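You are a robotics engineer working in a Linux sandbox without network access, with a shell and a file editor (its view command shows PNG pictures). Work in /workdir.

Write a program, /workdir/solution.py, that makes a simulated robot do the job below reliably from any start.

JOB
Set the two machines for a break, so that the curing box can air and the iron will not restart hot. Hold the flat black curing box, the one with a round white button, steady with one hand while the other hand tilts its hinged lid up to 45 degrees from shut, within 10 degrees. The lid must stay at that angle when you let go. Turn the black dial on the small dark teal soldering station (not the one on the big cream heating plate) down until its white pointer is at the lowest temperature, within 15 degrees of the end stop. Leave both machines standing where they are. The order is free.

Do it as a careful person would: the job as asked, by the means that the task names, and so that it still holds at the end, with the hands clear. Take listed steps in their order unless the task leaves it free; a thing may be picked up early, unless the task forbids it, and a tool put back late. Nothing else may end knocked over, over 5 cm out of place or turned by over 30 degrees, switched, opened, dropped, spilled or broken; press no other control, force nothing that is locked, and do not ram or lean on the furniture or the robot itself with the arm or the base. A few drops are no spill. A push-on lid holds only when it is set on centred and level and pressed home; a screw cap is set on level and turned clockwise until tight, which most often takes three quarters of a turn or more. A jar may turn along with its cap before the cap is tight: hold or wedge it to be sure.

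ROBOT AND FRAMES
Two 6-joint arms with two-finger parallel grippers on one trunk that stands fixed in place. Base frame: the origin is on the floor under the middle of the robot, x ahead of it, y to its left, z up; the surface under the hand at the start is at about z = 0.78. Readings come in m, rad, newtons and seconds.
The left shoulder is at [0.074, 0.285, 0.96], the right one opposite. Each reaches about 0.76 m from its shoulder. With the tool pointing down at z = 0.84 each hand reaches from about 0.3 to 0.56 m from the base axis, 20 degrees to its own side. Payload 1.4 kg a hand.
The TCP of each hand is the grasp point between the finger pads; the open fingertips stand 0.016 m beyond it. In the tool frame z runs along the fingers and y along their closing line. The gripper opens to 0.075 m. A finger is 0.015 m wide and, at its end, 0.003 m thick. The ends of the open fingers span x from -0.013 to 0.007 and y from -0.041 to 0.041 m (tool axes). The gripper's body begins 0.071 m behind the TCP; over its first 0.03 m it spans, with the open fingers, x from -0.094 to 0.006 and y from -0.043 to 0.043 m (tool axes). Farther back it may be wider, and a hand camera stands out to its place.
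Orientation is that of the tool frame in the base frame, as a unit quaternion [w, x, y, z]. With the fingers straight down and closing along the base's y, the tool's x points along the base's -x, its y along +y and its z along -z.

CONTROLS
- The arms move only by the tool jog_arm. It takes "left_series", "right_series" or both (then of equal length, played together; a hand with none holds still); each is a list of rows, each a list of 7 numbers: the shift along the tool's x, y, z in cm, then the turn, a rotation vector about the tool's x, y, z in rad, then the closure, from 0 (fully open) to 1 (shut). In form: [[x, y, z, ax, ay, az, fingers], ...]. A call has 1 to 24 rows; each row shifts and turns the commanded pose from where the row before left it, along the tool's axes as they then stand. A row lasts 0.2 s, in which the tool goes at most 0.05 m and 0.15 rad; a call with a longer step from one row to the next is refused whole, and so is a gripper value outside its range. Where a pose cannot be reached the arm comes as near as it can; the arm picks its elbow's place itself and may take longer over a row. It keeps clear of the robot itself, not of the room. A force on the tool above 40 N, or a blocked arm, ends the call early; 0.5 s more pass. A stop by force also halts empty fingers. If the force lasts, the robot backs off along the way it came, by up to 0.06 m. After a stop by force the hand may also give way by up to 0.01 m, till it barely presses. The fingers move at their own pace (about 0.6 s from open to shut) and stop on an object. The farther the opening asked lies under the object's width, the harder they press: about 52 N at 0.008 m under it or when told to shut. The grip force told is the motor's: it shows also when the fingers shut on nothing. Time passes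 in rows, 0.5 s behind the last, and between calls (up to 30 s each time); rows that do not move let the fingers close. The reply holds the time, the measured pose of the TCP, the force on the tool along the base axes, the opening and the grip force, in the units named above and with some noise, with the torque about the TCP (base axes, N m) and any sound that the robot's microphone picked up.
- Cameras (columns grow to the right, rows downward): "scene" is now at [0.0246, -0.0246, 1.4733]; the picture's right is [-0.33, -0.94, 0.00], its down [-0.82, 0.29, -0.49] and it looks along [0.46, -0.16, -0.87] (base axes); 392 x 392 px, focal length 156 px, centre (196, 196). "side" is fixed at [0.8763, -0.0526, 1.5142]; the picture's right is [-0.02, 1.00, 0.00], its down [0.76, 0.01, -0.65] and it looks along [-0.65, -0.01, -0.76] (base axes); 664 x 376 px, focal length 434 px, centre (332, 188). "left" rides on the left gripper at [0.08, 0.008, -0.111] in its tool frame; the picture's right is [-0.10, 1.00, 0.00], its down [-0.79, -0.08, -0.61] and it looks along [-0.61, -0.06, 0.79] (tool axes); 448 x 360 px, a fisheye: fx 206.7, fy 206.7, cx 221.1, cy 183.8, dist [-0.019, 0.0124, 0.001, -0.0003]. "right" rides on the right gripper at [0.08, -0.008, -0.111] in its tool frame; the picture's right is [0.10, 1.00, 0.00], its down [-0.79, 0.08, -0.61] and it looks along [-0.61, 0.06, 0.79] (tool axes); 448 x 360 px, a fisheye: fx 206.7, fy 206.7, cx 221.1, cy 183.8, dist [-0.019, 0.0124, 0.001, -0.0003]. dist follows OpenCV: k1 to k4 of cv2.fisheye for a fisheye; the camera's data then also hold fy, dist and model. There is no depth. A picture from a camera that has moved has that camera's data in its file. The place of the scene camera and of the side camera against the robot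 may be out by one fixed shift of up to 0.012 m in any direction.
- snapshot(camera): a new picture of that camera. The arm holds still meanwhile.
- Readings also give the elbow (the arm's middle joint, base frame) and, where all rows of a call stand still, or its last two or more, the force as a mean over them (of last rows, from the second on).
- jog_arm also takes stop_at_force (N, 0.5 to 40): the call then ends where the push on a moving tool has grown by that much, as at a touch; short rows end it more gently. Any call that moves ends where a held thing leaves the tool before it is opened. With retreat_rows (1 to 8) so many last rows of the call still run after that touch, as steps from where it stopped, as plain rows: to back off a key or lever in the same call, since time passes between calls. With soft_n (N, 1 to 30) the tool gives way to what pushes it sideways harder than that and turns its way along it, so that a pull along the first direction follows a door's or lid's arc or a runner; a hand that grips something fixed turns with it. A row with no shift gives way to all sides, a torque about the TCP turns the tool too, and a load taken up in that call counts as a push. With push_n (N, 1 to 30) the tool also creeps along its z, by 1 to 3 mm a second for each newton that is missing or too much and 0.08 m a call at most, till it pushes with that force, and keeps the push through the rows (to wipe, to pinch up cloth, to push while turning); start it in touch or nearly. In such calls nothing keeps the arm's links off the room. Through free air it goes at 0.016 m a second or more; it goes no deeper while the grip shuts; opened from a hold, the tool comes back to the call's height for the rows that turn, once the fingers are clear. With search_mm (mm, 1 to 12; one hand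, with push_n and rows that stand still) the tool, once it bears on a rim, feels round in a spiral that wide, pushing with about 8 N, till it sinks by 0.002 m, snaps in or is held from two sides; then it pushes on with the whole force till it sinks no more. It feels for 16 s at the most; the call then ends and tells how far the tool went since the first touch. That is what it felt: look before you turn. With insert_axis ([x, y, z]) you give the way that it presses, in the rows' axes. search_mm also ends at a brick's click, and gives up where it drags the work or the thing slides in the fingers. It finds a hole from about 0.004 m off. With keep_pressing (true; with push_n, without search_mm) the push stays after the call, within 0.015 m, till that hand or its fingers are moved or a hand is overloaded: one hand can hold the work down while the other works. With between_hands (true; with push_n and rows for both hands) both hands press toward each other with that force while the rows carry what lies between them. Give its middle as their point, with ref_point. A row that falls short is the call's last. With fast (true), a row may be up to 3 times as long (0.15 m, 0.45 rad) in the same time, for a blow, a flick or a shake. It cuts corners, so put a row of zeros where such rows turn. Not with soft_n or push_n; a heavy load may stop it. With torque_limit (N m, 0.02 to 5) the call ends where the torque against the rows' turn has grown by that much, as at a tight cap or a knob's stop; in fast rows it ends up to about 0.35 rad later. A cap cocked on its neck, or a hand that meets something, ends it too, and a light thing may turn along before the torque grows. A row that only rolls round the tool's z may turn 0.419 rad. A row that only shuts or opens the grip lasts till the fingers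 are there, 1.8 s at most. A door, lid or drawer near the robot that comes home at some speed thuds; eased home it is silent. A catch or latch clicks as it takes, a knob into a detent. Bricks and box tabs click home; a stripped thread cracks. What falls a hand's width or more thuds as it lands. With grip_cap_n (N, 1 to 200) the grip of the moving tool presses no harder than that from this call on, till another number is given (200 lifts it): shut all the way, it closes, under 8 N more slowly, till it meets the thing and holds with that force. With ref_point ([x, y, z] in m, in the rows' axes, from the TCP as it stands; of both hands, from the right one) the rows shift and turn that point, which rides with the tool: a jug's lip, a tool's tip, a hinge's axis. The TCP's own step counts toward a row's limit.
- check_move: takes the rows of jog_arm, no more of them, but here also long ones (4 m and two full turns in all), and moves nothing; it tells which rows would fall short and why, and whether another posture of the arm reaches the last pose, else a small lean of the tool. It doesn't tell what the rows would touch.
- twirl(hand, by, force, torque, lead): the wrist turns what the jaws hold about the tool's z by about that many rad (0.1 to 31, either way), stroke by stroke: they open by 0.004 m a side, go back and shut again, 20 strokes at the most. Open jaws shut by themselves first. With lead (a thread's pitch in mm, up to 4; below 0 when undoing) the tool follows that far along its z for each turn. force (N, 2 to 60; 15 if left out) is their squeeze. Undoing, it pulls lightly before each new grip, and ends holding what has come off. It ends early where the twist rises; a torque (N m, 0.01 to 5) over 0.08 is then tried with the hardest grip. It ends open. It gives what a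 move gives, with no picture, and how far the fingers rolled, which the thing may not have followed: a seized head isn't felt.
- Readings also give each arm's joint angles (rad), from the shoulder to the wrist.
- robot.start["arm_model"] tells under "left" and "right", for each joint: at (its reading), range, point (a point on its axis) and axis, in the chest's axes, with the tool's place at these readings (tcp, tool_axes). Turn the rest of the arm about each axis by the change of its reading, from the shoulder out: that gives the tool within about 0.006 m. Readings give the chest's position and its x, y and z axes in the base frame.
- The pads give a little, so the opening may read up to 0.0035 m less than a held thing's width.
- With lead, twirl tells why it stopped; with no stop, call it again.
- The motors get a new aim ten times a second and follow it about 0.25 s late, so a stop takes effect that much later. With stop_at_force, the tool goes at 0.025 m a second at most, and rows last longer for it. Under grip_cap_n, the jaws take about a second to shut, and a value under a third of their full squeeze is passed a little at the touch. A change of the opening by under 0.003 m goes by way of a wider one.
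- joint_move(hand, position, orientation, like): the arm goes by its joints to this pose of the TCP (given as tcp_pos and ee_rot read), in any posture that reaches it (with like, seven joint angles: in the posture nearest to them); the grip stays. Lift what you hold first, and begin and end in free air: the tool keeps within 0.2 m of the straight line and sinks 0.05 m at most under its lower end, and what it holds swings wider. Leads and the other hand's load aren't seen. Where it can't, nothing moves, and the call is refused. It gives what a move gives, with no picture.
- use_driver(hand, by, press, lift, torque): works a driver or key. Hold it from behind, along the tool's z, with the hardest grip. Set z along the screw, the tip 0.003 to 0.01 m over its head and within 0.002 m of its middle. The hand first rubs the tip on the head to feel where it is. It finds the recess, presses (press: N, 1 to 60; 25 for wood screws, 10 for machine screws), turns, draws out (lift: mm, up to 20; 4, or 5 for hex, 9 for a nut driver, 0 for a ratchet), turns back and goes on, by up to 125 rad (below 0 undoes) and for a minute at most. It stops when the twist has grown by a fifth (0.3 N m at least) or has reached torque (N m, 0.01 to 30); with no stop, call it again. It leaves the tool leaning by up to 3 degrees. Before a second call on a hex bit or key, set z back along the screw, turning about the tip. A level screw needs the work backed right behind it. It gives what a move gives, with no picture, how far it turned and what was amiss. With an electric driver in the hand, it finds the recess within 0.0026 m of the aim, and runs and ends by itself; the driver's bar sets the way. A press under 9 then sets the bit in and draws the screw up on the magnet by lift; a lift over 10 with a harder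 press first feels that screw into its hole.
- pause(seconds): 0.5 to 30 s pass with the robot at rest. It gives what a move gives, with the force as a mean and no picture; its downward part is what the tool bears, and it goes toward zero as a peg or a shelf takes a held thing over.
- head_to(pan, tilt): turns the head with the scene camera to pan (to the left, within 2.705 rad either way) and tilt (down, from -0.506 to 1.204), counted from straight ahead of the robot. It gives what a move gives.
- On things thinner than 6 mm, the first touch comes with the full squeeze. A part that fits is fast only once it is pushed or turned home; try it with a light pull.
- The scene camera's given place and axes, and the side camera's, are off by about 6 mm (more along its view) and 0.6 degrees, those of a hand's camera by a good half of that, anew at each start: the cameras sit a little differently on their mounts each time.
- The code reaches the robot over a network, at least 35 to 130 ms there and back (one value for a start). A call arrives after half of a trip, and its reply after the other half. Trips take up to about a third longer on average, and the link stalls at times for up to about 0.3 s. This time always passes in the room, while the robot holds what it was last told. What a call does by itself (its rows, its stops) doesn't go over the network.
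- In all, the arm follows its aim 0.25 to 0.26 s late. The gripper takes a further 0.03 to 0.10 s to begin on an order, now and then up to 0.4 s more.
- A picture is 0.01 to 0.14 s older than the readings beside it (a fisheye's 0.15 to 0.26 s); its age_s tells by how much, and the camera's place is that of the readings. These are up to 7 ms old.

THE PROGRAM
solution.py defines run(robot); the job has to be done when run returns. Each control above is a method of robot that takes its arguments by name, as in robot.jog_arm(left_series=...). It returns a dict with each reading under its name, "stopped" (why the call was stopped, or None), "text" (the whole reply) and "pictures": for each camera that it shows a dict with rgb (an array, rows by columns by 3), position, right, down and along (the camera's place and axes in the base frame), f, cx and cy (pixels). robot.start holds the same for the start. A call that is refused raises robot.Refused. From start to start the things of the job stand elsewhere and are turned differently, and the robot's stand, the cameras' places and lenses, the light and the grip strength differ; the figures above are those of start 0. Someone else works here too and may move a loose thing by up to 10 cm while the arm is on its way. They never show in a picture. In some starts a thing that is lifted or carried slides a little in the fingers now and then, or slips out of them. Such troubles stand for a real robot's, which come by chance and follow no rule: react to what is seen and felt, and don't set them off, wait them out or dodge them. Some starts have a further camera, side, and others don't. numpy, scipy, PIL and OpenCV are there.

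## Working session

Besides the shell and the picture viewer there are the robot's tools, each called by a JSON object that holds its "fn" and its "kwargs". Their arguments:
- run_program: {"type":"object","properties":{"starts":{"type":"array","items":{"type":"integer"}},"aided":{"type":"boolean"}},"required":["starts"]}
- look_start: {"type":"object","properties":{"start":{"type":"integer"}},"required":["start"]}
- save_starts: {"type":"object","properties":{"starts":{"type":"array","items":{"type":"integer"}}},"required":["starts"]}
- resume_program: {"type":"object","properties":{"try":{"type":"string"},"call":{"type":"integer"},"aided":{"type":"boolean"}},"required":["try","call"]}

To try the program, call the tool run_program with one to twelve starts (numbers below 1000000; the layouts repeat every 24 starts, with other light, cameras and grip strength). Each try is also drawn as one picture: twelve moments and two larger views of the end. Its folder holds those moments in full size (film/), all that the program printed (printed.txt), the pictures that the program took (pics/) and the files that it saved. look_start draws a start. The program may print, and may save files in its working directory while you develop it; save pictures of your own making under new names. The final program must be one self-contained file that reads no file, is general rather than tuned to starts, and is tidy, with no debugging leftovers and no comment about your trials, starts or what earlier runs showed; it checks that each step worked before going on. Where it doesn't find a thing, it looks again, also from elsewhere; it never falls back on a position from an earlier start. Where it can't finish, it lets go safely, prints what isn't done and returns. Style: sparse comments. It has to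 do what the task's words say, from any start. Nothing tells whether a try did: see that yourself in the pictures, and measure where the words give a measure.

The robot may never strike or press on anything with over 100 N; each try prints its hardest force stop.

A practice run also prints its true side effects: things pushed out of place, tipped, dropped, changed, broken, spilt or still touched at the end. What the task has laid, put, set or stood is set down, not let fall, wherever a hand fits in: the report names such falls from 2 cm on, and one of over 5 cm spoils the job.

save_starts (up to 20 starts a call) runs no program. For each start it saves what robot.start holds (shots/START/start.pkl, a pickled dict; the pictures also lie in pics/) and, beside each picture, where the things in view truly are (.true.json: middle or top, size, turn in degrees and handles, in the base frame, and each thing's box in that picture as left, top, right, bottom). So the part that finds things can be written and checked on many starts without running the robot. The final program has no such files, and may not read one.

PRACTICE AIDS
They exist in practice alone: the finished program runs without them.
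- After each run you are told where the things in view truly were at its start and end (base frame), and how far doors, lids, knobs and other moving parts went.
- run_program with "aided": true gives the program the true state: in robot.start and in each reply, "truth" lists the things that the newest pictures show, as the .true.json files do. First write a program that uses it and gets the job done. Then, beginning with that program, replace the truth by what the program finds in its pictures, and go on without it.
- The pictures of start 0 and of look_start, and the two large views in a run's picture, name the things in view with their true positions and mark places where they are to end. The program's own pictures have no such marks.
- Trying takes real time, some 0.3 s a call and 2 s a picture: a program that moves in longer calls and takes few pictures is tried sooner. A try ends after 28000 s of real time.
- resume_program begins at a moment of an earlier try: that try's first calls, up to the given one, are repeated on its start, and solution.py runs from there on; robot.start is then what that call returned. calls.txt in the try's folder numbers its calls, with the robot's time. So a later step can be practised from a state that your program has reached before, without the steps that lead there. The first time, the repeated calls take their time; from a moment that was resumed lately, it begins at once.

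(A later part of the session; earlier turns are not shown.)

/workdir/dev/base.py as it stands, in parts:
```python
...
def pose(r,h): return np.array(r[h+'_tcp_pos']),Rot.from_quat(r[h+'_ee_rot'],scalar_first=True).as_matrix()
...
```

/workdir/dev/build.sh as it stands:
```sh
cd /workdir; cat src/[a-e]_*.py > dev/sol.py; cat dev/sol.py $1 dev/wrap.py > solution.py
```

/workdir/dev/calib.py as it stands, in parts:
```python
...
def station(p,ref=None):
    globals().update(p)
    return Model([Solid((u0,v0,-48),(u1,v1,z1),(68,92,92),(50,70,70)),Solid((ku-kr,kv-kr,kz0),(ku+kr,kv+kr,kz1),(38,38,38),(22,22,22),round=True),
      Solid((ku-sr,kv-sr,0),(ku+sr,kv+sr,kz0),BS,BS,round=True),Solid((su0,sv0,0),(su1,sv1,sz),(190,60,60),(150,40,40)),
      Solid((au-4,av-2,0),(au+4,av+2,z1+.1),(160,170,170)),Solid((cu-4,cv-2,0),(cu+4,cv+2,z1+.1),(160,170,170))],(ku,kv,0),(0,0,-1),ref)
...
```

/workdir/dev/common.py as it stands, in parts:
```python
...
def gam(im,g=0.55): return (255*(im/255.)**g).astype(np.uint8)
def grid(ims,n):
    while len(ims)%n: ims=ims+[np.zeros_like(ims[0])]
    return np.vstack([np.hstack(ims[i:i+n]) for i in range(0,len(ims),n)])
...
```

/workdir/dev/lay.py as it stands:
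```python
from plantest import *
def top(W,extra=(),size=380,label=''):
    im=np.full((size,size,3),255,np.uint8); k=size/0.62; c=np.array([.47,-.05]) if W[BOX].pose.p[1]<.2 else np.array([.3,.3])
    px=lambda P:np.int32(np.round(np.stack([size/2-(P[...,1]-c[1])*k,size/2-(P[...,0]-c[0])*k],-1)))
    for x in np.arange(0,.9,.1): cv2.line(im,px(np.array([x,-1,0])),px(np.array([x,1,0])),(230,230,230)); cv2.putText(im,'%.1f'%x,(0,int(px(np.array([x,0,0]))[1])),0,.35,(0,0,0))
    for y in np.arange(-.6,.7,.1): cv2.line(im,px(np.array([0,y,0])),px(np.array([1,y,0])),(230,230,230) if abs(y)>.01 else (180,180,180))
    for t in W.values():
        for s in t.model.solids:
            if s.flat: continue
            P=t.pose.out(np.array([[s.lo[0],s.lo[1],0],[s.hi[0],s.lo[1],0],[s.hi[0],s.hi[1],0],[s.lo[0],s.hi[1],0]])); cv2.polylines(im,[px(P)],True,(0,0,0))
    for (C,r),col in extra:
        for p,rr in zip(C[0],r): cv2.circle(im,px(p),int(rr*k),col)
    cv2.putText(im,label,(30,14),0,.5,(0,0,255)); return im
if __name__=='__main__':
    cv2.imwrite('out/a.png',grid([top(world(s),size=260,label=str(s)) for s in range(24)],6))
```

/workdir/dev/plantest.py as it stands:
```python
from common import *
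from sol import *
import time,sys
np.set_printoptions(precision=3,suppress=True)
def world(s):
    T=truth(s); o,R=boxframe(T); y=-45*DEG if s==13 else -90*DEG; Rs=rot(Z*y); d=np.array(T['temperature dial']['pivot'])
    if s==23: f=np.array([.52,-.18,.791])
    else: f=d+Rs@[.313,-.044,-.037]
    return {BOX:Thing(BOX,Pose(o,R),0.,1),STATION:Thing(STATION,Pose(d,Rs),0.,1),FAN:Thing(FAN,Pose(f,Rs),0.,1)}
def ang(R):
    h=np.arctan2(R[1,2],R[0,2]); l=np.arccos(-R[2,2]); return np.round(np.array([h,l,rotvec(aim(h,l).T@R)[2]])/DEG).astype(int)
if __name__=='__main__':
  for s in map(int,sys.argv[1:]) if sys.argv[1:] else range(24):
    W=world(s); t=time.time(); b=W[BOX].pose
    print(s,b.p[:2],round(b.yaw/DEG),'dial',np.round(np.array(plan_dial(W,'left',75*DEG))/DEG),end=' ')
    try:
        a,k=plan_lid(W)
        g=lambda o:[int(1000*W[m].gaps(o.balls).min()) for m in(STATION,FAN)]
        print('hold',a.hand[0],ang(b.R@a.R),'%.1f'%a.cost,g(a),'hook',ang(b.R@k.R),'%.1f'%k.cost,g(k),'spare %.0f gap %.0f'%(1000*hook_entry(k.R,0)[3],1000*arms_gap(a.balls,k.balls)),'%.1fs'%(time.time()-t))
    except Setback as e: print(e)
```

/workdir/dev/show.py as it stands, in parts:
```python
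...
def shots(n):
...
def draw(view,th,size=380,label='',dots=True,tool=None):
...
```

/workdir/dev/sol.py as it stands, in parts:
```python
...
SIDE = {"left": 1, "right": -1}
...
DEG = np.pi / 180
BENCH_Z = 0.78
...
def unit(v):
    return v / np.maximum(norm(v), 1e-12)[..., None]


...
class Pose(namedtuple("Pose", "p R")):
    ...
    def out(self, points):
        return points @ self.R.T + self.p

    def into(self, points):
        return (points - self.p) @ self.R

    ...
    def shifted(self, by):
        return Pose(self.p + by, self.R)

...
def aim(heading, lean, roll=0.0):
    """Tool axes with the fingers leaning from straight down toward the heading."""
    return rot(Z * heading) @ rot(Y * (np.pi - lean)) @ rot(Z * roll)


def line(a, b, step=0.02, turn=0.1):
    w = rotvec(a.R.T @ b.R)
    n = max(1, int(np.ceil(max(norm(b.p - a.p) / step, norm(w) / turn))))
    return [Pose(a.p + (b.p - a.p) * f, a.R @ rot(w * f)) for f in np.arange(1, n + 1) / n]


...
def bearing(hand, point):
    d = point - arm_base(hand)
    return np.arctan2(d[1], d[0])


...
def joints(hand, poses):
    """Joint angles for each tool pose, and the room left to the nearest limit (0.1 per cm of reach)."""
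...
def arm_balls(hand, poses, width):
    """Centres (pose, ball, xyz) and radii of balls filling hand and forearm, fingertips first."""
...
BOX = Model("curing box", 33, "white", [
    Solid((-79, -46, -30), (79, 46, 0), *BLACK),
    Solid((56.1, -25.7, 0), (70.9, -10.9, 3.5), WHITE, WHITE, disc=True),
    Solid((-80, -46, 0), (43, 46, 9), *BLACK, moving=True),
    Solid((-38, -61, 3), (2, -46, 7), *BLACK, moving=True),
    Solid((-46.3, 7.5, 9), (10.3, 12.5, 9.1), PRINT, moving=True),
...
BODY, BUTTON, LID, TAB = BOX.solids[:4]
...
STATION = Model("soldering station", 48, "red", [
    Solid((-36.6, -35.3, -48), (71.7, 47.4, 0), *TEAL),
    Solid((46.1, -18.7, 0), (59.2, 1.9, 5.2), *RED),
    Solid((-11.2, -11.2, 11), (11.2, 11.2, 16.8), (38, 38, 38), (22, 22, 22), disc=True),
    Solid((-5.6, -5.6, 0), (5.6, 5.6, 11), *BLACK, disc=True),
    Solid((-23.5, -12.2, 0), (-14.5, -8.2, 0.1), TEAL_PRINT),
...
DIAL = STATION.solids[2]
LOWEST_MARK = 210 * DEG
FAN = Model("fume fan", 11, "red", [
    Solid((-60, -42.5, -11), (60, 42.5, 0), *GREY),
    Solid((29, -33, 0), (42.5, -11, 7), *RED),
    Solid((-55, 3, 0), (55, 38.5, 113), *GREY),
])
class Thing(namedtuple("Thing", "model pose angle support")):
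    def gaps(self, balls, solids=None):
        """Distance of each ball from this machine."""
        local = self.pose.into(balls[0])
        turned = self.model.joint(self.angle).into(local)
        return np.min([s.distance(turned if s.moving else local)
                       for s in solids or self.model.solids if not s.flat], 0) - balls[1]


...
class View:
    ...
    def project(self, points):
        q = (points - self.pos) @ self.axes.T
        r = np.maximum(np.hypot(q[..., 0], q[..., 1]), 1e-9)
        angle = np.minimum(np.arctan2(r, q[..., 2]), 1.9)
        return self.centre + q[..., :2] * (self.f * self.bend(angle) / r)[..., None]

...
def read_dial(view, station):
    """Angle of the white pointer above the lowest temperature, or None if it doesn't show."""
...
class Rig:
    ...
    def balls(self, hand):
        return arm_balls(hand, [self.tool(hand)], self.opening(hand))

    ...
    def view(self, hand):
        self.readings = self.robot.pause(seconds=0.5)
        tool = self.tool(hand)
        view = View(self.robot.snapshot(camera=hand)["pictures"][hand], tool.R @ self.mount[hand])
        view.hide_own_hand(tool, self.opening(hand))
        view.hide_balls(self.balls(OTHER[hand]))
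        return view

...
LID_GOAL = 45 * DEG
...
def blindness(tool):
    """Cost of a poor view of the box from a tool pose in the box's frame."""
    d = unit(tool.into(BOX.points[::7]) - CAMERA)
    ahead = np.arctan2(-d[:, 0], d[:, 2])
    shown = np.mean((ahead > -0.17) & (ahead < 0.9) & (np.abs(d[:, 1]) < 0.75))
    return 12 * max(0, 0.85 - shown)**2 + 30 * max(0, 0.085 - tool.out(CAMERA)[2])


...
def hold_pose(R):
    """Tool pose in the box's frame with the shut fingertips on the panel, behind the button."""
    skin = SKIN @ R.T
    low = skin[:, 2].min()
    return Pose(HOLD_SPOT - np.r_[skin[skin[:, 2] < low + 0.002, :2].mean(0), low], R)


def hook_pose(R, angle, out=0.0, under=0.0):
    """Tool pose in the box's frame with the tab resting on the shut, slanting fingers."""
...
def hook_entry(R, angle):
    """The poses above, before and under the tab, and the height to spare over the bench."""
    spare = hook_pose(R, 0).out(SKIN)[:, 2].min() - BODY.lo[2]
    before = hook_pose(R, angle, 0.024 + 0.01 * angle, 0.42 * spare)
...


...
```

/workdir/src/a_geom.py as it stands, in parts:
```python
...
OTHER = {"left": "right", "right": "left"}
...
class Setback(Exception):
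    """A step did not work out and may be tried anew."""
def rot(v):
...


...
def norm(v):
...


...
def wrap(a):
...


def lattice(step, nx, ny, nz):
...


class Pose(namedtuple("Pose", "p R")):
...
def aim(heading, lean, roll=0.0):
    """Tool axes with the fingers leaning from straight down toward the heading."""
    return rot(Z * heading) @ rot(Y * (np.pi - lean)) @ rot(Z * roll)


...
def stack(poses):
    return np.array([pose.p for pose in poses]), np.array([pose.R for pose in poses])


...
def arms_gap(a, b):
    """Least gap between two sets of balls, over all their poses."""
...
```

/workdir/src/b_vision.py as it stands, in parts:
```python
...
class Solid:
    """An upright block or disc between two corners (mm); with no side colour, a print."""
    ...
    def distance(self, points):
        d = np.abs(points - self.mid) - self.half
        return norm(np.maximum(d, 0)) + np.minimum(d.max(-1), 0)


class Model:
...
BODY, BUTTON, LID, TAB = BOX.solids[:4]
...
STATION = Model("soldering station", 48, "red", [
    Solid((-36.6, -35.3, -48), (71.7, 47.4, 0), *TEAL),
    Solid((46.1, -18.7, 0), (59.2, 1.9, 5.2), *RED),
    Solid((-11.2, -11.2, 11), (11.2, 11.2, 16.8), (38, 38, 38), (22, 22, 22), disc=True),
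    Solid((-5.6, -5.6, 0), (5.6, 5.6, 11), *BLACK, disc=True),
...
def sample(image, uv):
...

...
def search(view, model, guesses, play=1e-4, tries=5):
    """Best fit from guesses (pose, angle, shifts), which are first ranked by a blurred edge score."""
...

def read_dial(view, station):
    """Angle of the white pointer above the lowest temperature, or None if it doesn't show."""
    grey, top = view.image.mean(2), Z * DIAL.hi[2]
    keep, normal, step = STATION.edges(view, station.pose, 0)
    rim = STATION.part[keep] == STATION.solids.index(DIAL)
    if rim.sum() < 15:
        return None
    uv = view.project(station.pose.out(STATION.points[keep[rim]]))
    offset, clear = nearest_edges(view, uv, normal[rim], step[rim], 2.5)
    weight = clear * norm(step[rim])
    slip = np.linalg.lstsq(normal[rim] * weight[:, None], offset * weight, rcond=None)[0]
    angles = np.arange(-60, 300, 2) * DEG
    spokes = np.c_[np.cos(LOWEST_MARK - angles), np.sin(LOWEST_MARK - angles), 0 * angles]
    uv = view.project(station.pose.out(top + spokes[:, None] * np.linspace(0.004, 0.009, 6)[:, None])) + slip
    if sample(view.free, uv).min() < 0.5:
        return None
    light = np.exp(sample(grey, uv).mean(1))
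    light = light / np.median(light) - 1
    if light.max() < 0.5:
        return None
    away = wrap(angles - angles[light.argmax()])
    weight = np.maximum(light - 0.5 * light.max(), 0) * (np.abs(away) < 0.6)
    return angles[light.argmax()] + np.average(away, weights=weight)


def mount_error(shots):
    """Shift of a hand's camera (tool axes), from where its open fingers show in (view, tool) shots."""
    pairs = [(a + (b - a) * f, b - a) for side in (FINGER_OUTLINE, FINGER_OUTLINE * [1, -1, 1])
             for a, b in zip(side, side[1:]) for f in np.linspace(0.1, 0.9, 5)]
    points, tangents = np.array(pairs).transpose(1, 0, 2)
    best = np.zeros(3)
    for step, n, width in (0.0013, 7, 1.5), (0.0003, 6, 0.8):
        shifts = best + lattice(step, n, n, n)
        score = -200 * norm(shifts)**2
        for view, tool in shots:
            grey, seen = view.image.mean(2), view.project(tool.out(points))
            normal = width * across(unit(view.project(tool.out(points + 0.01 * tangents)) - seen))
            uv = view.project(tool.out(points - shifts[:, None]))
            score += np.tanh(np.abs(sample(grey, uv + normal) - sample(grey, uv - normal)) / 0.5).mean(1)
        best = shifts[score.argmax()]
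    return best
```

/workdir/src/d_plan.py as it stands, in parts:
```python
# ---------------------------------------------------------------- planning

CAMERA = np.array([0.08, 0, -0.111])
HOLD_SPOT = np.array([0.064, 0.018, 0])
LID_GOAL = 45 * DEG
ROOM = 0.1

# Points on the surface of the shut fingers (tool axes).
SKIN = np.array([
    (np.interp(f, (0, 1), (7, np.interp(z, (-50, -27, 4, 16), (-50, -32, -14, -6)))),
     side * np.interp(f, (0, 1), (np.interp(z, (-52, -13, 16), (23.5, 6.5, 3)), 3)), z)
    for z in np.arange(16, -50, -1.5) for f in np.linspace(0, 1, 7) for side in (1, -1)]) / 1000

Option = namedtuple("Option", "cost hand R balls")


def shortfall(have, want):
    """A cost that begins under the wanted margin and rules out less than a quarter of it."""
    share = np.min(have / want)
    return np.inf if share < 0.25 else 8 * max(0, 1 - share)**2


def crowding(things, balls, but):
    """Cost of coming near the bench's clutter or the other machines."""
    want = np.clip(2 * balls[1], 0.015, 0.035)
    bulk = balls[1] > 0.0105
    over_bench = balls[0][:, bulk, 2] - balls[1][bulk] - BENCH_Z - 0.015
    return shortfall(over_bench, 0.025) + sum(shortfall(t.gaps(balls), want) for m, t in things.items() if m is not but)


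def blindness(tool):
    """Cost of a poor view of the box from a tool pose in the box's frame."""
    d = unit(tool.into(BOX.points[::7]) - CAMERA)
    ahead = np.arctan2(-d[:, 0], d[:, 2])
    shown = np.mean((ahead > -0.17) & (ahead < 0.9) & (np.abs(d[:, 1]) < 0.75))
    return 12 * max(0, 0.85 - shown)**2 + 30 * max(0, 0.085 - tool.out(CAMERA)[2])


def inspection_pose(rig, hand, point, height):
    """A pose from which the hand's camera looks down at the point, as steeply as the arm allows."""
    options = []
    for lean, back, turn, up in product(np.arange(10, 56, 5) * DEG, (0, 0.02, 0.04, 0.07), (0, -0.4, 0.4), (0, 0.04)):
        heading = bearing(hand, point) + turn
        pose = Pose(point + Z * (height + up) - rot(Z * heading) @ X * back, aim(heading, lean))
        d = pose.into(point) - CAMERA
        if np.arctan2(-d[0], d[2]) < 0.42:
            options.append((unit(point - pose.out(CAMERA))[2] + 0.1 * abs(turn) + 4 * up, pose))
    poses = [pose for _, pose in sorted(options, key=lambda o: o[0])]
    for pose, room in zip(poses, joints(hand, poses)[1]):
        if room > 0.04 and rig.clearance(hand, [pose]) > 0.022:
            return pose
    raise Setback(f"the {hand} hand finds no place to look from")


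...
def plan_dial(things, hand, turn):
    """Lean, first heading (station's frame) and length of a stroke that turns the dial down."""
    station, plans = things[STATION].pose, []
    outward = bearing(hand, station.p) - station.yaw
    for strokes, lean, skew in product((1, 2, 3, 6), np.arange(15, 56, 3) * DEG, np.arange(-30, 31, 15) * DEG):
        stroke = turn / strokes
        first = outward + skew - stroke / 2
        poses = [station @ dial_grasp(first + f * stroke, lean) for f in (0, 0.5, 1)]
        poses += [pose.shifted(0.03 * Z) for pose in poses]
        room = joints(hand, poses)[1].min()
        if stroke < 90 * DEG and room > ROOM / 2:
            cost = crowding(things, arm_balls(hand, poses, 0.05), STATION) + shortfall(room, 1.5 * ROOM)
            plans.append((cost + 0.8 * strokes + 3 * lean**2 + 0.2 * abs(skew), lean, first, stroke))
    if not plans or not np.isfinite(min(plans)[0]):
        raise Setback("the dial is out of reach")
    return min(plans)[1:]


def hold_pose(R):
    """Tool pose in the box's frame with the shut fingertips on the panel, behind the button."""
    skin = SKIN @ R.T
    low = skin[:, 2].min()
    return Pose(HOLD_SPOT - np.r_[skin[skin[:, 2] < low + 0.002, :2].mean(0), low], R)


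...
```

View /workdir/dev/out/a.png

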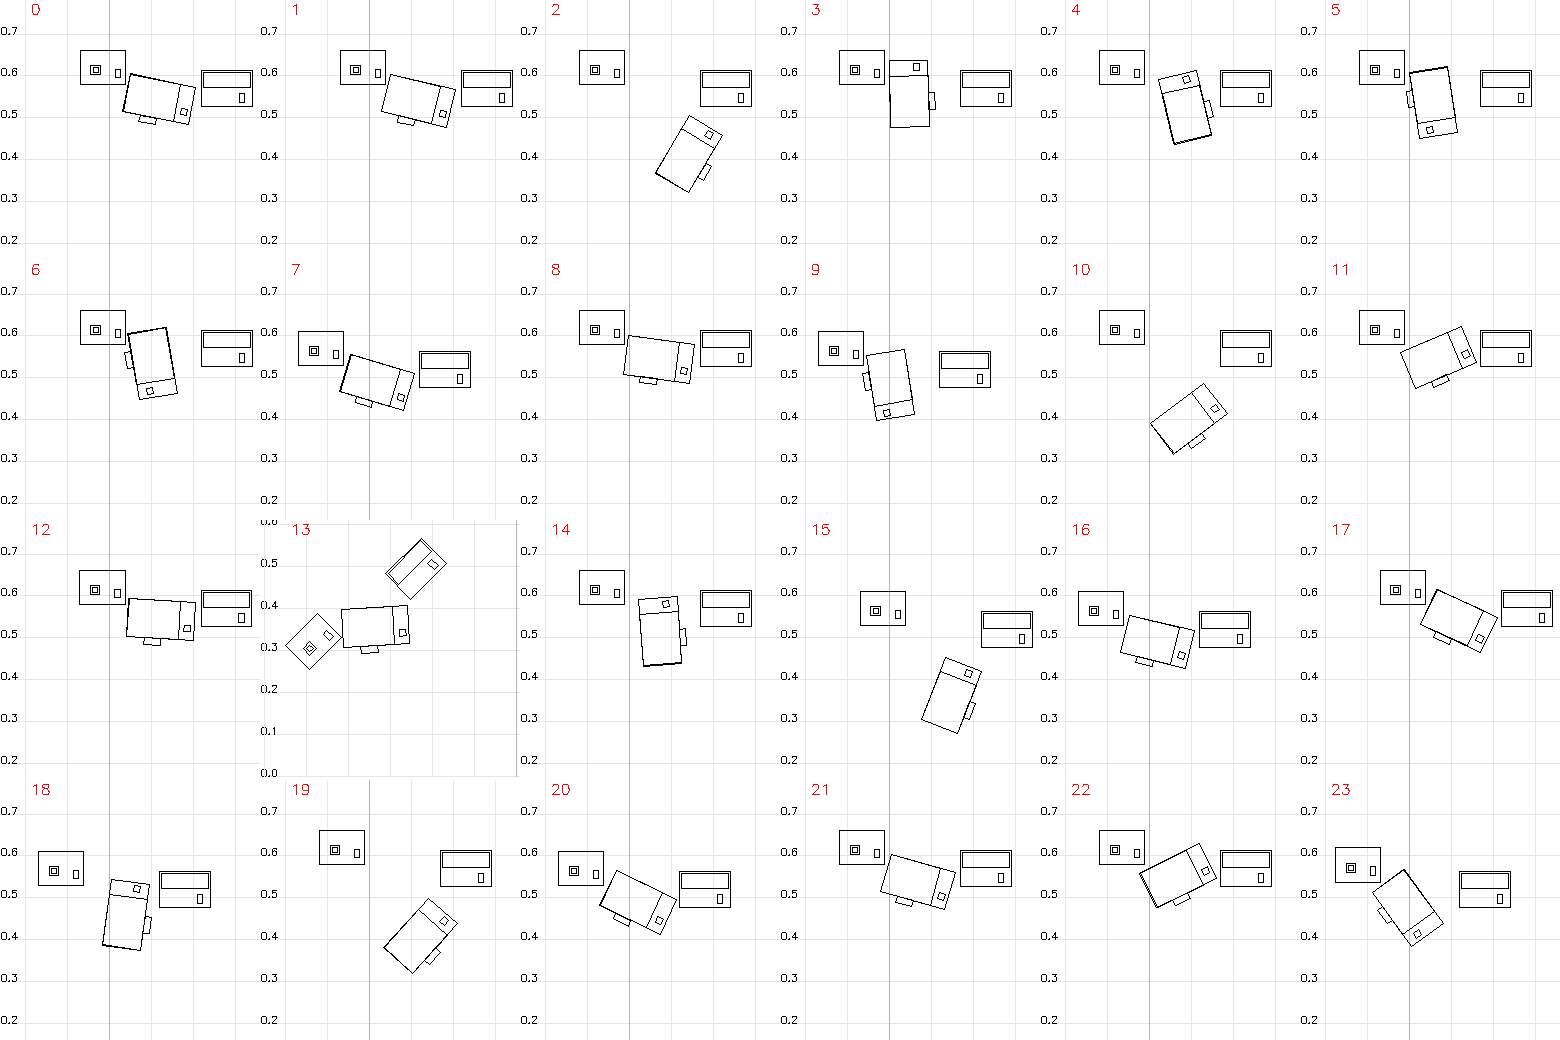

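```bash
cd /workdir/dev && cat > diag.py <<'E'
from lay import *
import sol
from scipy.optimize import differential_evolution as de
def hold_m(W,hand,v):
    box=W[BOX]; R=aim(bearing(hand,box.pose.p)-box.pose.yaw+v[0]*DEG,v[1]*DEG,v[2]*DEG); sol.HOLD_SPOT=np.array([v[3],v[4],0])/1000
    at=hold_pose(R); above=at.shifted(.04*Z); poses=[box.pose@at,box.pose@above]; balls=arm_balls(hand,poses,0); bulk=balls[1]>.0105
    want=np.clip(2*balls[1],.012,.03)
    m=dict(room=joints(hand,poses)[1].min()/.15,bench=(balls[0][:,bulk,2]-balls[1][bulk]-BENCH_Z-.015).min()/.025,
      st=(W[STATION].gaps(balls)/want).min(),fan=(W[FAN].gaps(balls)/want).min(),lid=(np.min([box._replace(angle=a).gaps(balls,[LID,TAB]) for a in(0,.5,.9)],0)/want).min(),but=box.gaps(balls,[BUTTON]).min()/.02)
    return m,(balls[0][:1],balls[1]),blindness(above)
def hook_m(W,hand,v):
    box=W[BOX]; R=aim(bearing(hand,box.pose.p)-box.pose.yaw+v[0]*DEG,v[1]*DEG,v[2]*DEG)
    above,before,under,spare=hook_entry(R,0)
    poses=[box.pose@p for p in [above,before,under,hook_pose(R,.45),hook_pose(R,.85),hook_entry(R,LID_GOAL)[1]]]; balls=arm_balls(hand,poses,0); bulk=balls[1]>.0105
    want=np.clip(2*balls[1],.012,.03)
    m=dict(room=joints(hand,poses)[1].min()/.15,bench=(balls[0][:,bulk,2]-balls[1][bulk]-BENCH_Z-.015).min()/.025,
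      st=(W[STATION].gaps(balls)/want).min(),fan=(W[FAN].gaps(balls)/want).min(),spare=(spare-.008)/.009,dir=R[1,2]/.25,
      box=min(box._replace(angle=a).gaps((balls[0][k,bulk],balls[1][bulk])).min() for k,a in((2,0),(4,.85)))/.02)
    return m,balls,blindness(above)
f=lambda m:' '.join('%s %.2f'%kv for kv in m.items() if kv[1]<1.2)
if __name__=='__main__':
  for s in map(int,sys.argv[1:]):
    W=world(s)
    for h in SIDE:
        B1=[(-80,80),(10,75),(-115,115),(58,70),(6,32)]; B2=[(-80,80),(35,75),(-115,115)]
        r=de(lambda v:-min(1.2,*hold_m(W,h,v)[0].values()),B1,maxiter=25,popsize=12,polish=False,seed=0,tol=0)
        m,b,bl=hold_m(W,h,r.x); print(s,'hold',h,r.x.round(),f(m),'blind %.1f'%bl)
        r=de(lambda v:-min(1.2,*hook_m(W,h,v)[0].values()),B2,maxiter=20,popsize=12,polish=False,seed=0,tol=0)
        m,b,bl=hook_m(W,h,r.x); print(s,'   hook',h,r.x.round(),f(m),'blind %.1f'%bl)
E
python diag.py 3 4 2 > out/d1.txt & python diag.py 11 22 14 19 > out/d2.txt; wait; cat out/d1.txt out/d2.txt
```

```text
3 hold left [ -5.  46. -54.  70.  27.] room 0.63 st 0.50 lid 0.52 blind 1.1
3    hook left [ 30.  60. 105.] room 0.35 bench -0.30 fan 0.76 spare -0.12 dir -0.37 box 0.12 blind 0.9
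3 hold right [40. 57. 58. 70. 31.] room 0.08 fan 0.16 lid -0.08 but 0.76 blind 1.1
3    hook right [ 6. 65. 65.] bench 0.43 fan 0.41 spare 0.57 box 0.99 blind 0.9
4 hold left [-10.  41. -61.  70.  31.] st 1.03 lid 1.05 blind 0.7
4    hook left [ 35.  71. 106.] room -1.13 bench -0.99 fan 0.30 dir -1.13 box -0.86 blind 1.7
4 hold right [-42.  43. -42.  69.  31.] room 0.44 lid 0.41 blind 1.2
4    hook right [23. 64. 66.] bench 0.28 fan 0.27 spare 0.72 box 1.13 blind 0.8
2 hold left [-38.  58. -69.  69.  31.] room 0.92 lid 0.88 blind 0.9
2    hook left [48. 61. 89.] room 0.00 bench -0.05 spare 0.05 box 0.90 blind 0.0
2 hold right [78. 41. 20. 69. 20.] fan 0.98 lid 0.97 blind 0.0
2    hook right [42. 48. 90.] bench 0.95 spare 0.94 blind 0.0
11 hold left [39. 73. 63. 60.  8.] room 0.35 bench 0.21 lid 0.03 but 0.02 blind 1.7
11    hook left [40. 53. 75.] bench 0.98 spare 0.99 blind 0.0
11 hold right [-9. 56. 99. 69. 16.] bench 1.05 fan 0.34 lid 0.44 but 0.34 blind 0.3
11    hook right [-1. 50. 86.] bench 1.04 spare 1.05 blind 0.0
22 hold left [39. 73. 60. 61.  7.] room 0.35 bench 0.01 fan 1.17 lid 0.01 but 0.02 blind 1.9
22    hook left [44. 53. 76.] room 1.03 bench 0.99 spare 0.98 blind 0.0
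22 hold right [10. 56. -5. 67.  6.] bench 0.33 fan 0.33 lid 0.34 but 0.46 blind 1.0
22    hook right [ -0.  50. -88.] bench 1.04 spare 1.05 blind 0.0
14 hold left [-12.  40. -68.  70.  32.] st 1.01 lid 0.96 blind 0.9
14    hook left [ 37.  58. 105.] room -0.43 bench -0.37 fan 0.13 spare -0.20 dir -0.35 box 0.11 blind 0.8
14 hold right [-54.  39.  14.  68.  31.] room 0.50 lid 0.16 blind 0.1
14    hook right [24. 57. 63.] bench 0.83 fan 0.81 spare 0.81 blind 0.4
19 hold left [-47.  65. -68.  70.  31.] room 0.74 bench 0.91 lid 0.73 blind 1.7
19    hook left [52. 57. 63.] room 0.72 bench 0.69 spare 0.69 blind 0.4
19 hold right [72. 42. 19. 70. 29.] fan 1.18 lid 1.15 blind 0.0
19    hook right [26. 48. 89.] bench 0.94 spare 0.93 blind 0.0
```

```bash
cd /workdir/dev && cat > dial0.py <<'E'
from show import *
def dialpic(d,size=300,half=0.02):
    v,t=d['view'],d['seen']; top=Z*DIAL.hi[2]
    a=(np.arange(size)-size/2+.5)/size*2*half
    P=top+a[None,:,None]*X-a[:,None,None]*Y
    uv=v.project(t.pose.out(P)).astype(np.float32); im=gam(cv2.remap(v.rgb,uv,None,cv2.INTER_CUBIC),.55)[:,:,::-1].copy()
    k=size/2/half; cv2.circle(im,(size//2,size//2),int(.0112*k),(0,255,0),1); cv2.circle(im,(size//2,size//2),2,(0,0,255),-1)
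    r=read_dial(v,t); e=unit(t.pose.into(v.pos))
    if r is not None:
        s=np.array([np.cos(LOWEST_MARK-r),-np.sin(LOWEST_MARK-r)]); cv2.line(im,np.int32(size/2+s*k*.012),np.int32(size/2+s*k*.018),(0,0,255))
    cv2.putText(im,f"{d['k']} {r and round(r/DEG,1)} eye {e.round(2)}",(3,14),0,.45,(0,255,255)); return im
if __name__=='__main__':
    S=[d for d in shots(sys.argv[1]) if d['seen'] and d['seen'].model is STATION]
    cv2.imwrite('out/a.png',grid([dialpic(d) for d in S if d['k'] in(14,17,24,37,58)]+[draw(d['view'],d['seen'],300) for d in S if d['k'] in(14,17,28,32,58)],5))
E
python dial0.py 5; head -32 ../runs/005_start0/dbg.txt | cut -c1-160
```

```text
#1 t=0.8 l n=1 [0.273 0.024 1.   ] err [ 0.1  0.1 -0.1] [0. 0. 0.] F [-0.2, 0.8, -0.3] w 0.0748 
#1 t=0.8 r n=1 [ 0.326 -0.222  1.   ] err [-0.2 -0.3 -0.7] [ 0.   0.1 -0.1] F [-1.4, 0.0, -0.8] w 0.0749 
#2 t=3.3 l n=10 [0.392 0.16  1.03 ] err [ 0.8 -1.8  0.5] [0.1 0.4 0.2] F [4.2, -1.5, 2.7] w 0.0748 
#2 t=3.3 r n=9 [ 0.392 -0.16   1.03 ] err [ 1.2 -1.4  0.2] [ 0.2  0.6 -0.7] F [2.6, 0.1, 2.2] w 0.0749 
#7 t=7.2 l n=5 [0.392 0.16  1.03 ] err [-1.3  0.2  0.1] [-0.  -0.4 -0.1] F [-5.2, 0.4, -4.5] w 0.0748 
#7 t=7.2 r n=5 [ 0.392 -0.16   1.03 ] err [-1.4 -0.7 -0.1] [ 0.3 -0.1 -0.3] F [-6.4, -2.3, -5.2] w 0.0749 
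   mount_error 0.1s [ 3.2 -4.5 -7.7]
   mount_error 0.1s [ 0.9  4.2 -4.4]
   detect 1.1s ('curing box', array([ 0.561, -0.127,  0.8  ]), -102, 0.73)
   detect 1.1s ('curing box', array([ 0.566, -0.112,  0.815]), -103, 0.67)
   detect 0.7s ('soldering station', array([0.627, 0.032, 0.817]), -91, 0.64)
   detect 0.9s ('soldering station', array([0.636, 0.039, 0.838]), -93, 0.54)
   detect 0.5s ('fume fan', array([ 0.59 , -0.304,  0.774]), -89, 0.67)
   detect 0.6s ('fume fan', array([ 0.589, -0.277,  0.788]), -92, 0.67)
#12 t=17.1 l n=10 [0.63  0.03  0.903] err [-0.8  3.5  3.8] [-0.   0.1  0.3] F [-3.7, 2.5, 0.4] w 0.0748 
  #14 SEE l soldering station 0.76 [0.617 0.03  0.828] d [-13.7   0.1  -0.3] [-0.8  0.4  0.5] ang 0.0 tcp [-2.4 12.3 79.4]
   read_dial 0.0s 80.8
   plan_dial 0.1s 
#15 t=20.4 l n=7 [0.614 0.037 0.888] err [ 1.6 -1.3  7.5] [ 0.1 -1.   0.3] F [-9.8, 2.1, -1.4] w 0.05 
  #17 SEE l soldering station 0.69 [0.616 0.034 0.83 ] d [-0.9  3.7  1.9] [-0.2  0.2  0.5] ang 0.0 tcp [-1.1 -0.  65.5]
#18 t=22.8 l n=2 [0.613 0.041 0.864] err [ 0.7 -1.   5.7] [ 0.4 -0.4  0.2] F [2.1, -0.8, 1.9] w 0.05 
#19 t=23.5 l n=1 [0.613 0.042 0.859] err [-0.3 -0.8  3.5] [ 0.5 -0.2  0.4] F [10.3, -2.2, 1.5] w 0.05 
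#20 t=24.3 l n=1 [0.614 0.042 0.861] err [-1.  -0.3  1.5] [ 0.6 -0.1  0.3] F [-6.8, 1.6, -1.0] w 0.05 
#21 t=25.1 l n=1 [0.614 0.041 0.863] err [ 0.7 -0.5  4.5] [ 0.3 -0.5  0.2] F [-7.2, 1.6, -0.6] w 0.05 
#22 t=25.8 l n=1 [0.613 0.041 0.86 ] err [ 1.2 -0.6  3.9] [ 0.4 -0.4  0.4] F [3.2, -0.5, 1.5] w 0.05 
  #24 SEE l soldering station 0.62 [0.616 0.035 0.83 ] d [-0.   1.3  0.4] [-0.6 -0.6 -0.3] ang 0.0 tcp [-4.5 -1.5 34.2]
#25 t=27.9 l n=1 [0.613 0.042 0.85 ] err [ 1.  -0.5  7.5] [ 0.4 -0.4  0.2] F [3.0, -1.3, 1.0] w 0.05 
#26 t=28.6 l n=1 [0.612 0.042 0.843] err [ 0.8 -0.8  7.1] [ 0.3 -0.5  0.2] F [0.3, -1.0, 1.2] w 0.05 
  #28 SEE l soldering station 0.56 [0.616 0.034 0.829] d [ 0.2 -1.1 -0.6] [-0.7 -0.2 -0.2] ang 0.0 tcp [-6.7 -2.6 21.1]
#29 t=32.5 l n=1 [0.612 0.042 0.843] err [ 0.3 -1.4  6.2] [-0.  -0.4 -0.1] F [1.5, -0.3, 2.0] w 0.0234 
#30 t=37.4 l n=22 [0.608 0.035 0.843] err [-0.2 -3.3  5.5] [-0.7 -0.1 -1.7] F [-8.3, 7.1, 0.0] w 0.0234 
  #32 SEE l soldering station 0.47 [0.616 0.032 0.829] d [ 0.2 -2.  -0.6] [ 2.3 -0.9  1.6] ang 0.0 tcp [ 1.  -7.3 20.4]
```

View /workdir/dev/out/a.png

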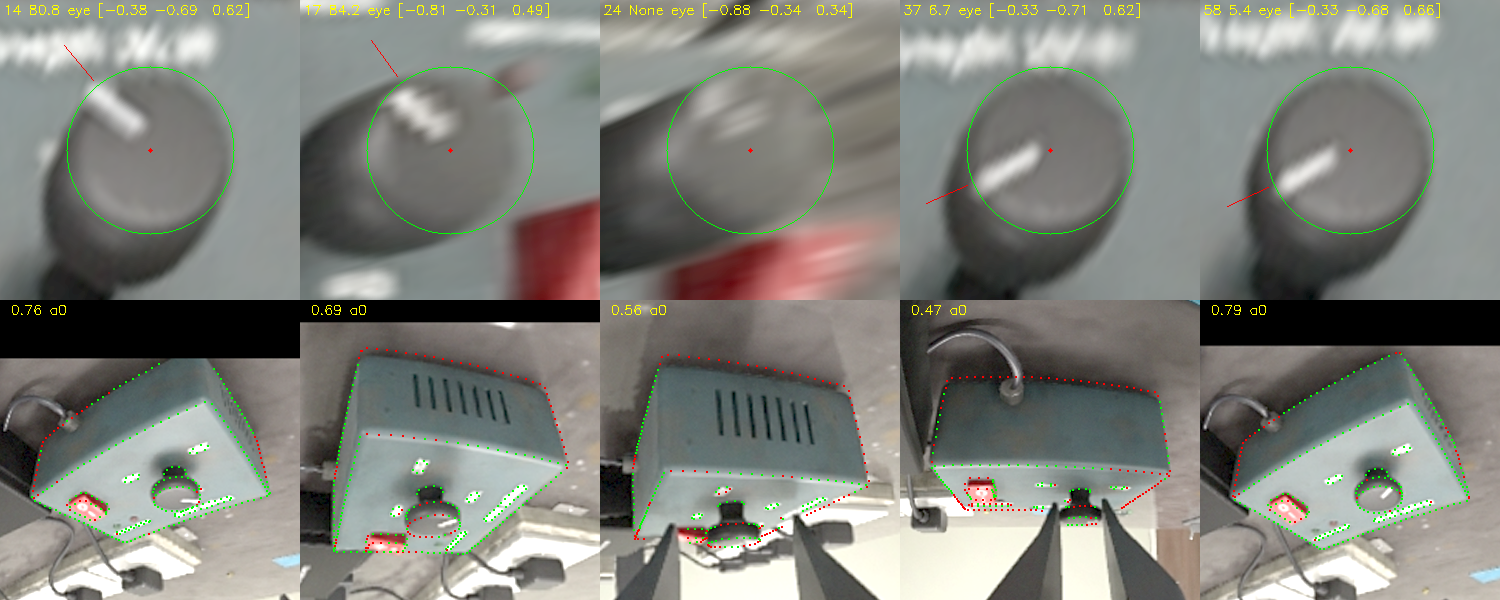

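```bash
cd /workdir && python - <<'E'
import re
p='src/a_geom.py'; s=open(p).read()
s=s.replace('''    return rot(Z * heading) @ rot(Y * (np.pi - lean)) @ rot(Z * roll)
''','''    return Rotation.from_euler("ZYZ", np.stack([heading, np.pi - lean, roll], -1)).as_matrix()
''')
s=s.replace('''    return np.array([pose.p for pose in poses]), np.array([pose.R for pose in poses])
''','''    return np.vstack([pose.p for pose in poses]), np.vstack([pose.R.reshape(-1, 3, 3) for pose in poses])
''')
open(p,'w').write(s)
p='src/b_vision.py'; s=open(p).read()
s=s.replace("Solid((-36.6, -35.3, -48)","Solid((-36.6, -35.3, -45)").replace("(11.2, 11.2, 16.8)","(11.2, 11.2, 17.8)")
a=s.index('def read_dial'); b=s.index('def mount_error')
s=s[:a]+'''def read_dial(view, station):
    """Angle of the white pointer above the lowest temperature, or None if it doesn't show."""
    face = lattice(0.0003, 35, 35, 0)
    face = face[norm(face) < 0.0105]
    uv = view.project(station.pose.out(face + Z * DIAL.hi[2]))
    light = np.exp(sample(view.image.mean(2), uv))
    light = light / np.median(light) - 1
    peak = (light * (norm(face) < 0.008)).argmax()
    if sample(view.free, uv).mean() < 0.9 or light[peak] < 0.5:
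        return None
    weight = np.maximum(light - 0.35 * light[peak], 0) * (unit(face) @ unit(face[peak]) > 0.7)
    middle = np.average(face, 0, weight)
    length = np.linalg.eigh(np.cov(face.T, aweights=weight))[1][:, 2]
    agreement = length @ unit(middle)
    if abs(agreement) < 0.9:
        return None
    pointer = unit(middle) + 2 * np.sign(agreement) * length
    return (LOWEST_MARK - np.arctan2(pointer[1], pointer[0]) + 1) % (2 * np.pi) - 1


'''+s[b:]
open(p,'w').write(s)
p='src/d_plan.py'; s=open(p).read()
a=s.index('def inspection_pose'); b=s.index('def hold_pose')
mid=s[a:b].replace('''            cost = crowding(things, arm_balls(hand, poses, 0.05), STATION) + shortfall(room, 1.5 * ROOM)
''','''            cost = crowding(things, arm_balls(hand, poses, 0.05), STATION).max() + shortfall(room / ROOM)
''').replace("room > ROOM / 2","room > ROOM / 3").replace("not np.isfinite(min(plans)[0])","min(plans)[0] > UNSAFE")
s='''# ---------------------------------------------------------------- planning

CAMERA = np.array([0.08, 0, -0.111])
LID_GOAL = 45 * DEG
ROOM = 0.15
UNSAFE = 100

# Points on the surface of the shut fingers, from their ends back (tool axes).
SKIN = np.array([
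    (np.interp(f, (0, 1), (7, np.interp(z, (-50, -27, 4, 16), (-50, -32, -14, -6)))),
     side * np.interp(f, (0, 1), (np.interp(z, (-52, -13, 16), (23.5, 6.5, 3)), 3)), z)
    for z in np.r_[16:-14:-2, -14:-50:-4] for f in np.linspace(0, 1, 6) for side in (1, -1)]) / 1000


def shortfall(share):
    """Cost of having only a share of a wanted margin; under a quarter of it is unsafe."""
    return 8 * np.maximum(0, 1 - share)**2 + UNSAFE * (share < 0.25)


def crowding(things, balls, but):
    """Cost, for each pose, of coming near the bench's clutter or the other machines."""
    centres, radii = balls
    bulk, want = radii > 0.0105, np.clip(2 * radii, 0.015, 0.03)
    cost = shortfall((centres[..., bulk, 2] - radii[bulk] - BENCH_Z - 0.012).min(-1) / 0.025)
    return cost + sum(shortfall((t.gaps(balls) / want).min(-1)) for m, t in things.items() if m is not but)


def blindness(tools):
    """Cost of a poor view of the box, for each of many tool poses in the box's frame."""
    d = unit((BOX.points[::11] - tools.p[:, None]) @ tools.R - CAMERA)
    ahead = np.arctan2(-d[..., 0], d[..., 2])
    shown = np.mean((ahead > -0.17) & (ahead < 0.9) & (np.abs(d[..., 1]) < 0.75), 1)
    return 12 * np.maximum(0, 0.8 - shown)**2 + 30 * np.maximum(0, 0.07 - (tools.p + tools.R @ CAMERA)[:, 2])


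'''+mid+'''def hold_pose(hold):
    """Tool pose in the box's frame with the shut fingertips on the panel.

    A hold is heading, lean and roll, then x and y of the spot that is pressed.
    """
    heading, lean, roll, x, y = hold.T
    R = aim(heading, lean, roll)
    ends = R @ SKIN[:12].T
    low = ends[..., 2, :].min(-1)
    weight = np.exp((low[..., None, None] - ends[..., 2:, :]) / 0.001)
    foot = ((ends * weight).sum(-1) / weight.sum(-1)).T
    return Pose(np.stack([x - foot[0], y - foot[1], -low], -1), R)


def hook_pose(hook, angle, out=0.0, under=0.0):
    """Tool pose in the box's frame with the lid's tab resting on the shut, slanting fingers.

    A hook is heading, lean and roll, then x of the fingertips from the middle of the tab.
    """
    heading, lean, roll, aside = hook.T
    R, joint = aim(heading, lean, roll), BOX.joint(angle)
    x, y, z = (joint.R.T @ R @ SKIN.T).T.swapaxes(0, 1)
    dx = aside - x[:12].mean(0)
    dy = TAB.hi[1] + np.interp(angle, (0.15, 0.6), (-0.003, 0.003)) - y.max(0)
    below_tab = (y + dy > TAB.lo[1]) & (np.abs(x + dx) < TAB.half[0] + 0.001)
    dz = TAB.lo[2] - np.where(below_tab, z, z.min(0)).max(0)
    return Pose(joint.out(np.stack([TAB.mid[0] + dx, dy - out, dz - under], -1)), R)


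def hook_margins(hook):
    """How far the fingertips are under the shut lid's tab, and their height to spare over the bench."""
    at = hook_pose(hook, 0)
    x, y, z = (at.R @ SKIN[:36].T + at.p[..., None]).T.swapaxes(0, 1)
    bite = np.minimum(y - TAB.lo[1], TAB.half[0] - np.abs(x - TAB.mid[0])).max(0)
    return bite, z.min(0) - BODY.lo[2]


def hook_entry(hook, angle):
    """The poses above, before and under the tab."""
    under = 0.42 * hook_margins(hook)[1]
    before = hook_pose(hook, angle, 0.022 + 0.01 * angle, under)
    return before.shifted(0.03 * Z), before, hook_pose(hook, angle, 0, under)


def reach_cost(things, hand, stages):
    """Cost of each of many ways through some stages (box's frame), and the arm's balls (stage, way)."""
    poses, shape = [things[BOX].pose @ stage for stage in stages], (len(stages), len(stages[0].p))
    centres, radii = arm_balls(hand, poses, 0)
    balls = centres.reshape(*shape, -1, 3), radii
    room = joints(hand, poses)[1].reshape(shape).min(0)
    return shortfall(room / ROOM) + crowding(things, balls, BOX).max(0) + blindness(stages[0]), balls


def hold_cost(things, hand, holds):
    at, (_, lean, _, x, y) = hold_pose(holds), holds.T
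    cost, (centres, radii) = reach_cost(things, hand, [at.shifted(0.025 * Z), at])
    skin = things[BOX].pose.out(at.p[:, None] + SKIN[::5] @ at.R.swapaxes(1, 2)), 0
    bulk = centres[1][:, radii > 0.0105], radii[radii > 0.0105]
    lids = [things[BOX]._replace(angle=angle) for angle in (0, 0.3, 0.6, 0.87)]
    off_lid = np.min([lid.gaps(balls, [LID, TAB]).min(1) / want
                      for lid in lids for balls, want in ((skin, 0.014), (bulk, 0.025))], 0)
    off_button = things[BOX].gaps(skin, [BUTTON]).min(1) / 0.015
    off_edge = np.minimum(BODY.hi[0] - x, BODY.hi[1] - np.abs(y)) / 0.014
    cost += shortfall(off_lid) + 2 * shortfall(off_button) + shortfall(off_edge) + lean**2
    return cost, (centres[1:], radii)


def hook_cost(things, hand, hooks):
    stages = [*hook_entry(hooks, 0), hook_pose(hooks, 0.45), hook_pose(hooks, 0.85), hook_entry(hooks, LID_GOAL)[1]]
    cost, (centres, radii) = reach_cost(things, hand, stages)
    for stage, angle in (2, 0), (4, 0.85):
        bulk = centres[stage][:, radii > 0.0105], radii[radii > 0.0105]
        cost += shortfall(things[BOX]._replace(angle=angle).gaps(bulk).min(1) / 0.02)
    bite, spare = hook_margins(hooks)
    return cost + shortfall((bite - 0.007) / 0.005) + shortfall((spare - 0.008) / 0.013), (centres, radii)


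def plan_lid(things):
    """The hand that holds, its hold and the other hand's hook, found by random search."""
    rng, plans = np.random.default_rng(0), []
    for hand in SIDE:
        a, b = (bearing(h, things[BOX].pose.p) - things[BOX].pose.yaw for h in (hand, OTHER[hand]))
        low = np.array([a - 1.4, 0.2, -2, 0.056, -0.039, b - 1.4, 0.6, -2, -0.012])
        high = np.array([a + 1.4, 1.2, 2, 0.072, 0.034, b + 1.4, 1.3, 2, 0.012])
        pool = rng.uniform(low, high, (4000, 9))
        holds = pool[hold_cost(things, hand, pool[:, :5])[0].argsort()[:150], :5]
        hooks = pool[hook_cost(things, OTHER[hand], pool[:, 5:])[0].argsort()[:150], 5:]
        pool = np.c_[rng.choice(holds, 2000), rng.choice(hooks, 2000)]
        for spread in np.geomspace(0.1, 0.01, 10):
            hold_part, holder = hold_cost(things, hand, pool[:, :5])
            hook_part, lifter = hook_cost(things, OTHER[hand], pool[:, 5:])
            gap = [arms_gap((holder[0][:, k], holder[1]), (lifter[0][:, k], lifter[1])) for k in range(len(pool))]
            cost = hold_part + hook_part + 2 * shortfall(np.array(gap) / 0.045)
            best = pool[cost.argsort()[:40]]
            mixed = np.c_[best[:, :5], rng.permutation(best[:, 5:])]
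            varied = np.repeat(best, 10, 0) + spread * (high - low) * rng.normal(size=(400, 9)) * rng.random((400, 9))
            pool = np.vstack([best, mixed, np.clip(varied, low, high)])
        plans.append((cost.min(), hand, best[0, :5], best[0, 5:]))
    cost, *plan = min(plans, key=lambda p: p[0])
    if cost > UNSAFE:
        raise Setback("the two hands cannot both get at the curing box")
    return plan


'''
open(p,'w').write(s)
p='src/b_vision.py'; s=open(p).read()
s=s.replace('''        d = np.abs(points - self.mid) - self.half
''','''        d = np.abs(points - self.mid) - self.half
        if self.disc:
            d = np.stack([norm((points - self.mid)[..., :2]) - self.half[0], d[..., 2]], -1)
''')
open(p,'w').write(s)
E
bash dev/build.sh; cd dev; python - <<'E'
s=open('plantest.py').read(); s=s[:s.index("if __name__")]+'''def describe(W,h,a,k):
    b=W[BOX].pose; (ca,),A=hold_cost(W,h,a[None]); (ck,),K=hook_cost(W,OTHER[h],k[None]); A=A[0][:,0],A[1]; K=K[0][:,0],K[1]
    g=lambda o:' '.join('%s%d'%(n,1000*v) for n,v in [('S',W[STATION].gaps(o).min()),('F',W[FAN].gaps(o).min() if FAN in W else 1),('B',(o[0][...,2]-o[1])[:,o[1]>.0105].min()-.78)] if v<.035)
    at=b@hold_pose(a); sk=(at.out(SKIN),0); lid=min(W[BOX]._replace(angle=x).gaps(sk,[LID,TAB]).min() for x in np.arange(0,.88,.05))
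    d=lambda v:'%d %d %d'%(wrap(v[0]+b.yaw)/DEG,v[1]/DEG,v[2]/DEG)
    return (f"hold {h[0]} {d(a)} ({a[3]*1000:.0f},{a[4]*1000:.0f}) c{ca:.1f} r{joints(h,[at])[1][0]:.2f} lid{lid*1000:.0f} but{1000*W[BOX].gaps(sk,[BUTTON]).min():.0f} {g(A)} | hook {d(k)} x{k[3]*1000:.0f} c{ck:.1f} bite{hook_margins(k)[0]*1000:.0f} sp{hook_margins(k)[1]*1000:.0f} {g(K)} | gap {1000*arms_gap(A,K):.0f}"),A,K
if __name__=='__main__':
  for s in map(int,sys.argv[1:]) if sys.argv[1:] else range(24):
    W=world(s); t=time.time()
    try: print(s,describe(W,*plan_lid(W))[0],'%.0fs'%(time.time()-t))
    except Setback as e: print(s,e)
'''
open('plantest.py','w').write(s)
E
export OMP_NUM_THREADS=1; python plantest.py $(seq 0 11) > out/d1.txt 2>&1 & python plantest.py $(seq 12 23) > out/d2.txt 2>&1; wait; cat out/d1.txt out/d2.txt
```

```text
0 hold r 55 48 -45 (65,14) c0.7 r0.59 lid13 but18 F31 | hook -19 53 -90 x1 c0.4 bite12 sp18  | gap 46 7s
1 hold r 56 43 -21 (65,8) c0.6 r0.97 lid13 but16 F31 | hook -15 54 -85 x2 c0.3 bite12 sp19  | gap 47 7s
2 hold l -86 43 17 (68,34) c1.1 r0.22 lid12 but36  | hook 62 52 88 x-2 c0.5 bite12 sp18 B33 | gap 44 7s
3 hold l -49 44 25 (66,33) c3.4 r0.20 lid8 but34 S8 | hook 46 57 -91 x-4 c0.8 bite12 sp18 F25 B33 | gap 44 7s
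4 hold l -61 40 5 (65,33) c0.6 r0.19 lid14 but35 S29 | hook 24 55 85 x-9 c1.5 bite11 sp17 F11 B32 | gap 77 7s
5 hold r 55 35 114 (63,32) c0.4 r0.71 lid14 but32  | hook -58 53 88 x6 c0.9 bite11 sp18 S33 | gap 52 7s
6 hold r 59 23 105 (66,33) c0.2 r1.01 lid14 but34 F28 | hook -60 52 90 x6 c0.7 bite11 sp18  | gap 47 7s
7 hold r 57 44 -48 (65,10) c0.6 r0.76 lid13 but14  | hook -25 53 -90 x1 c0.4 bite12 sp18  | gap 47 7s
8 hold r 54 49 -47 (66,13) c0.8 r0.70 lid13 but17 F30 | hook -18 54 -90 x-2 c0.4 bite12 sp18 B34 | gap 46 7s
9 hold r 98 29 -7 (63,33) c0.3 r0.77 lid14 but33  | hook -45 55 -76 x3 c1.2 bite12 sp16 S25 B34 | gap 46 7s
10 hold r 79 32 50 (66,11) c0.4 r0.90 lid18 but18 F29 | hook 9 56 75 x0 c1.2 bite12 sp18 B30 | gap 43 7s
11 hold r 33 54 -96 (72,-39) c3.4 r0.19 lid16 but11 F27 | hook -55 54 89 x-9 c1.2 bite11 sp17 B33 | gap 45 7s
12 hold r 50 50 -47 (65,12) c0.9 r0.67 lid13 but16 F31 | hook -18 55 -89 x-3 c0.6 bite12 sp19 B32 | gap 48 7s
13 hold r 61 35 96 (66,23) c0.4 r0.20 lid14 but24  | hook -16 50 -93 x-5 c1.0 bite11 sp18 S22 | gap 46 7s
14 hold l -65 38 18 (65,32) c0.5 r0.20 lid13 but33 S31 | hook 17 55 85 x-9 c1.1 bite11 sp17 B33 | gap 59 7s
15 hold l -99 36 11 (64,32) c0.4 r0.25 lid14 but33  | hook 70 51 87 x-6 c0.4 bite12 sp18  | gap 50 7s
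16 hold r 56 44 -43 (66,9) c0.6 r0.86 lid13 but15  | hook -24 53 -90 x2 c0.4 bite12 sp18  | gap 47 7s
17 hold r 17 41 20 (65,18) c0.5 r1.09 lid15 but20 F25 | hook -27 54 -85 x12 c0.3 bite12 sp19  | gap 44 7s
18 hold l -83 33 1 (66,32) c0.4 r0.21 lid14 but33 S30 | hook 62 55 76 x5 c0.6 bite12 sp18 F30 | gap 55 7s
19 hold l -98 45 24 (67,34) c1.1 r0.20 lid12 but36 S28 | hook 49 52 87 x-7 c0.4 bite12 sp18 B34 | gap 41 7s
20 hold r 23 39 31 (63,9) c0.5 r1.02 lid13 but15 F25 | hook -27 53 -86 x0 c0.3 bite12 sp19  | gap 47 7s
21 hold r 64 43 -22 (65,7) c0.6 r0.92 lid13 but15 F29 | hook -18 53 -86 x4 c0.3 bite12 sp18  | gap 45 7s
22 hold r 48 54 -67 (72,-39) c3.8 r0.47 lid16 but11 F29 | hook -52 55 86 x-9 c1.0 bite11 sp17 B33 | gap 55 7s
23 hold r 49 15 -95 (65,27) c0.1 r0.18 lid15 but26  | hook -53 54 -86 x5 c0.3 bite12 sp19  | gap 50 7s
```

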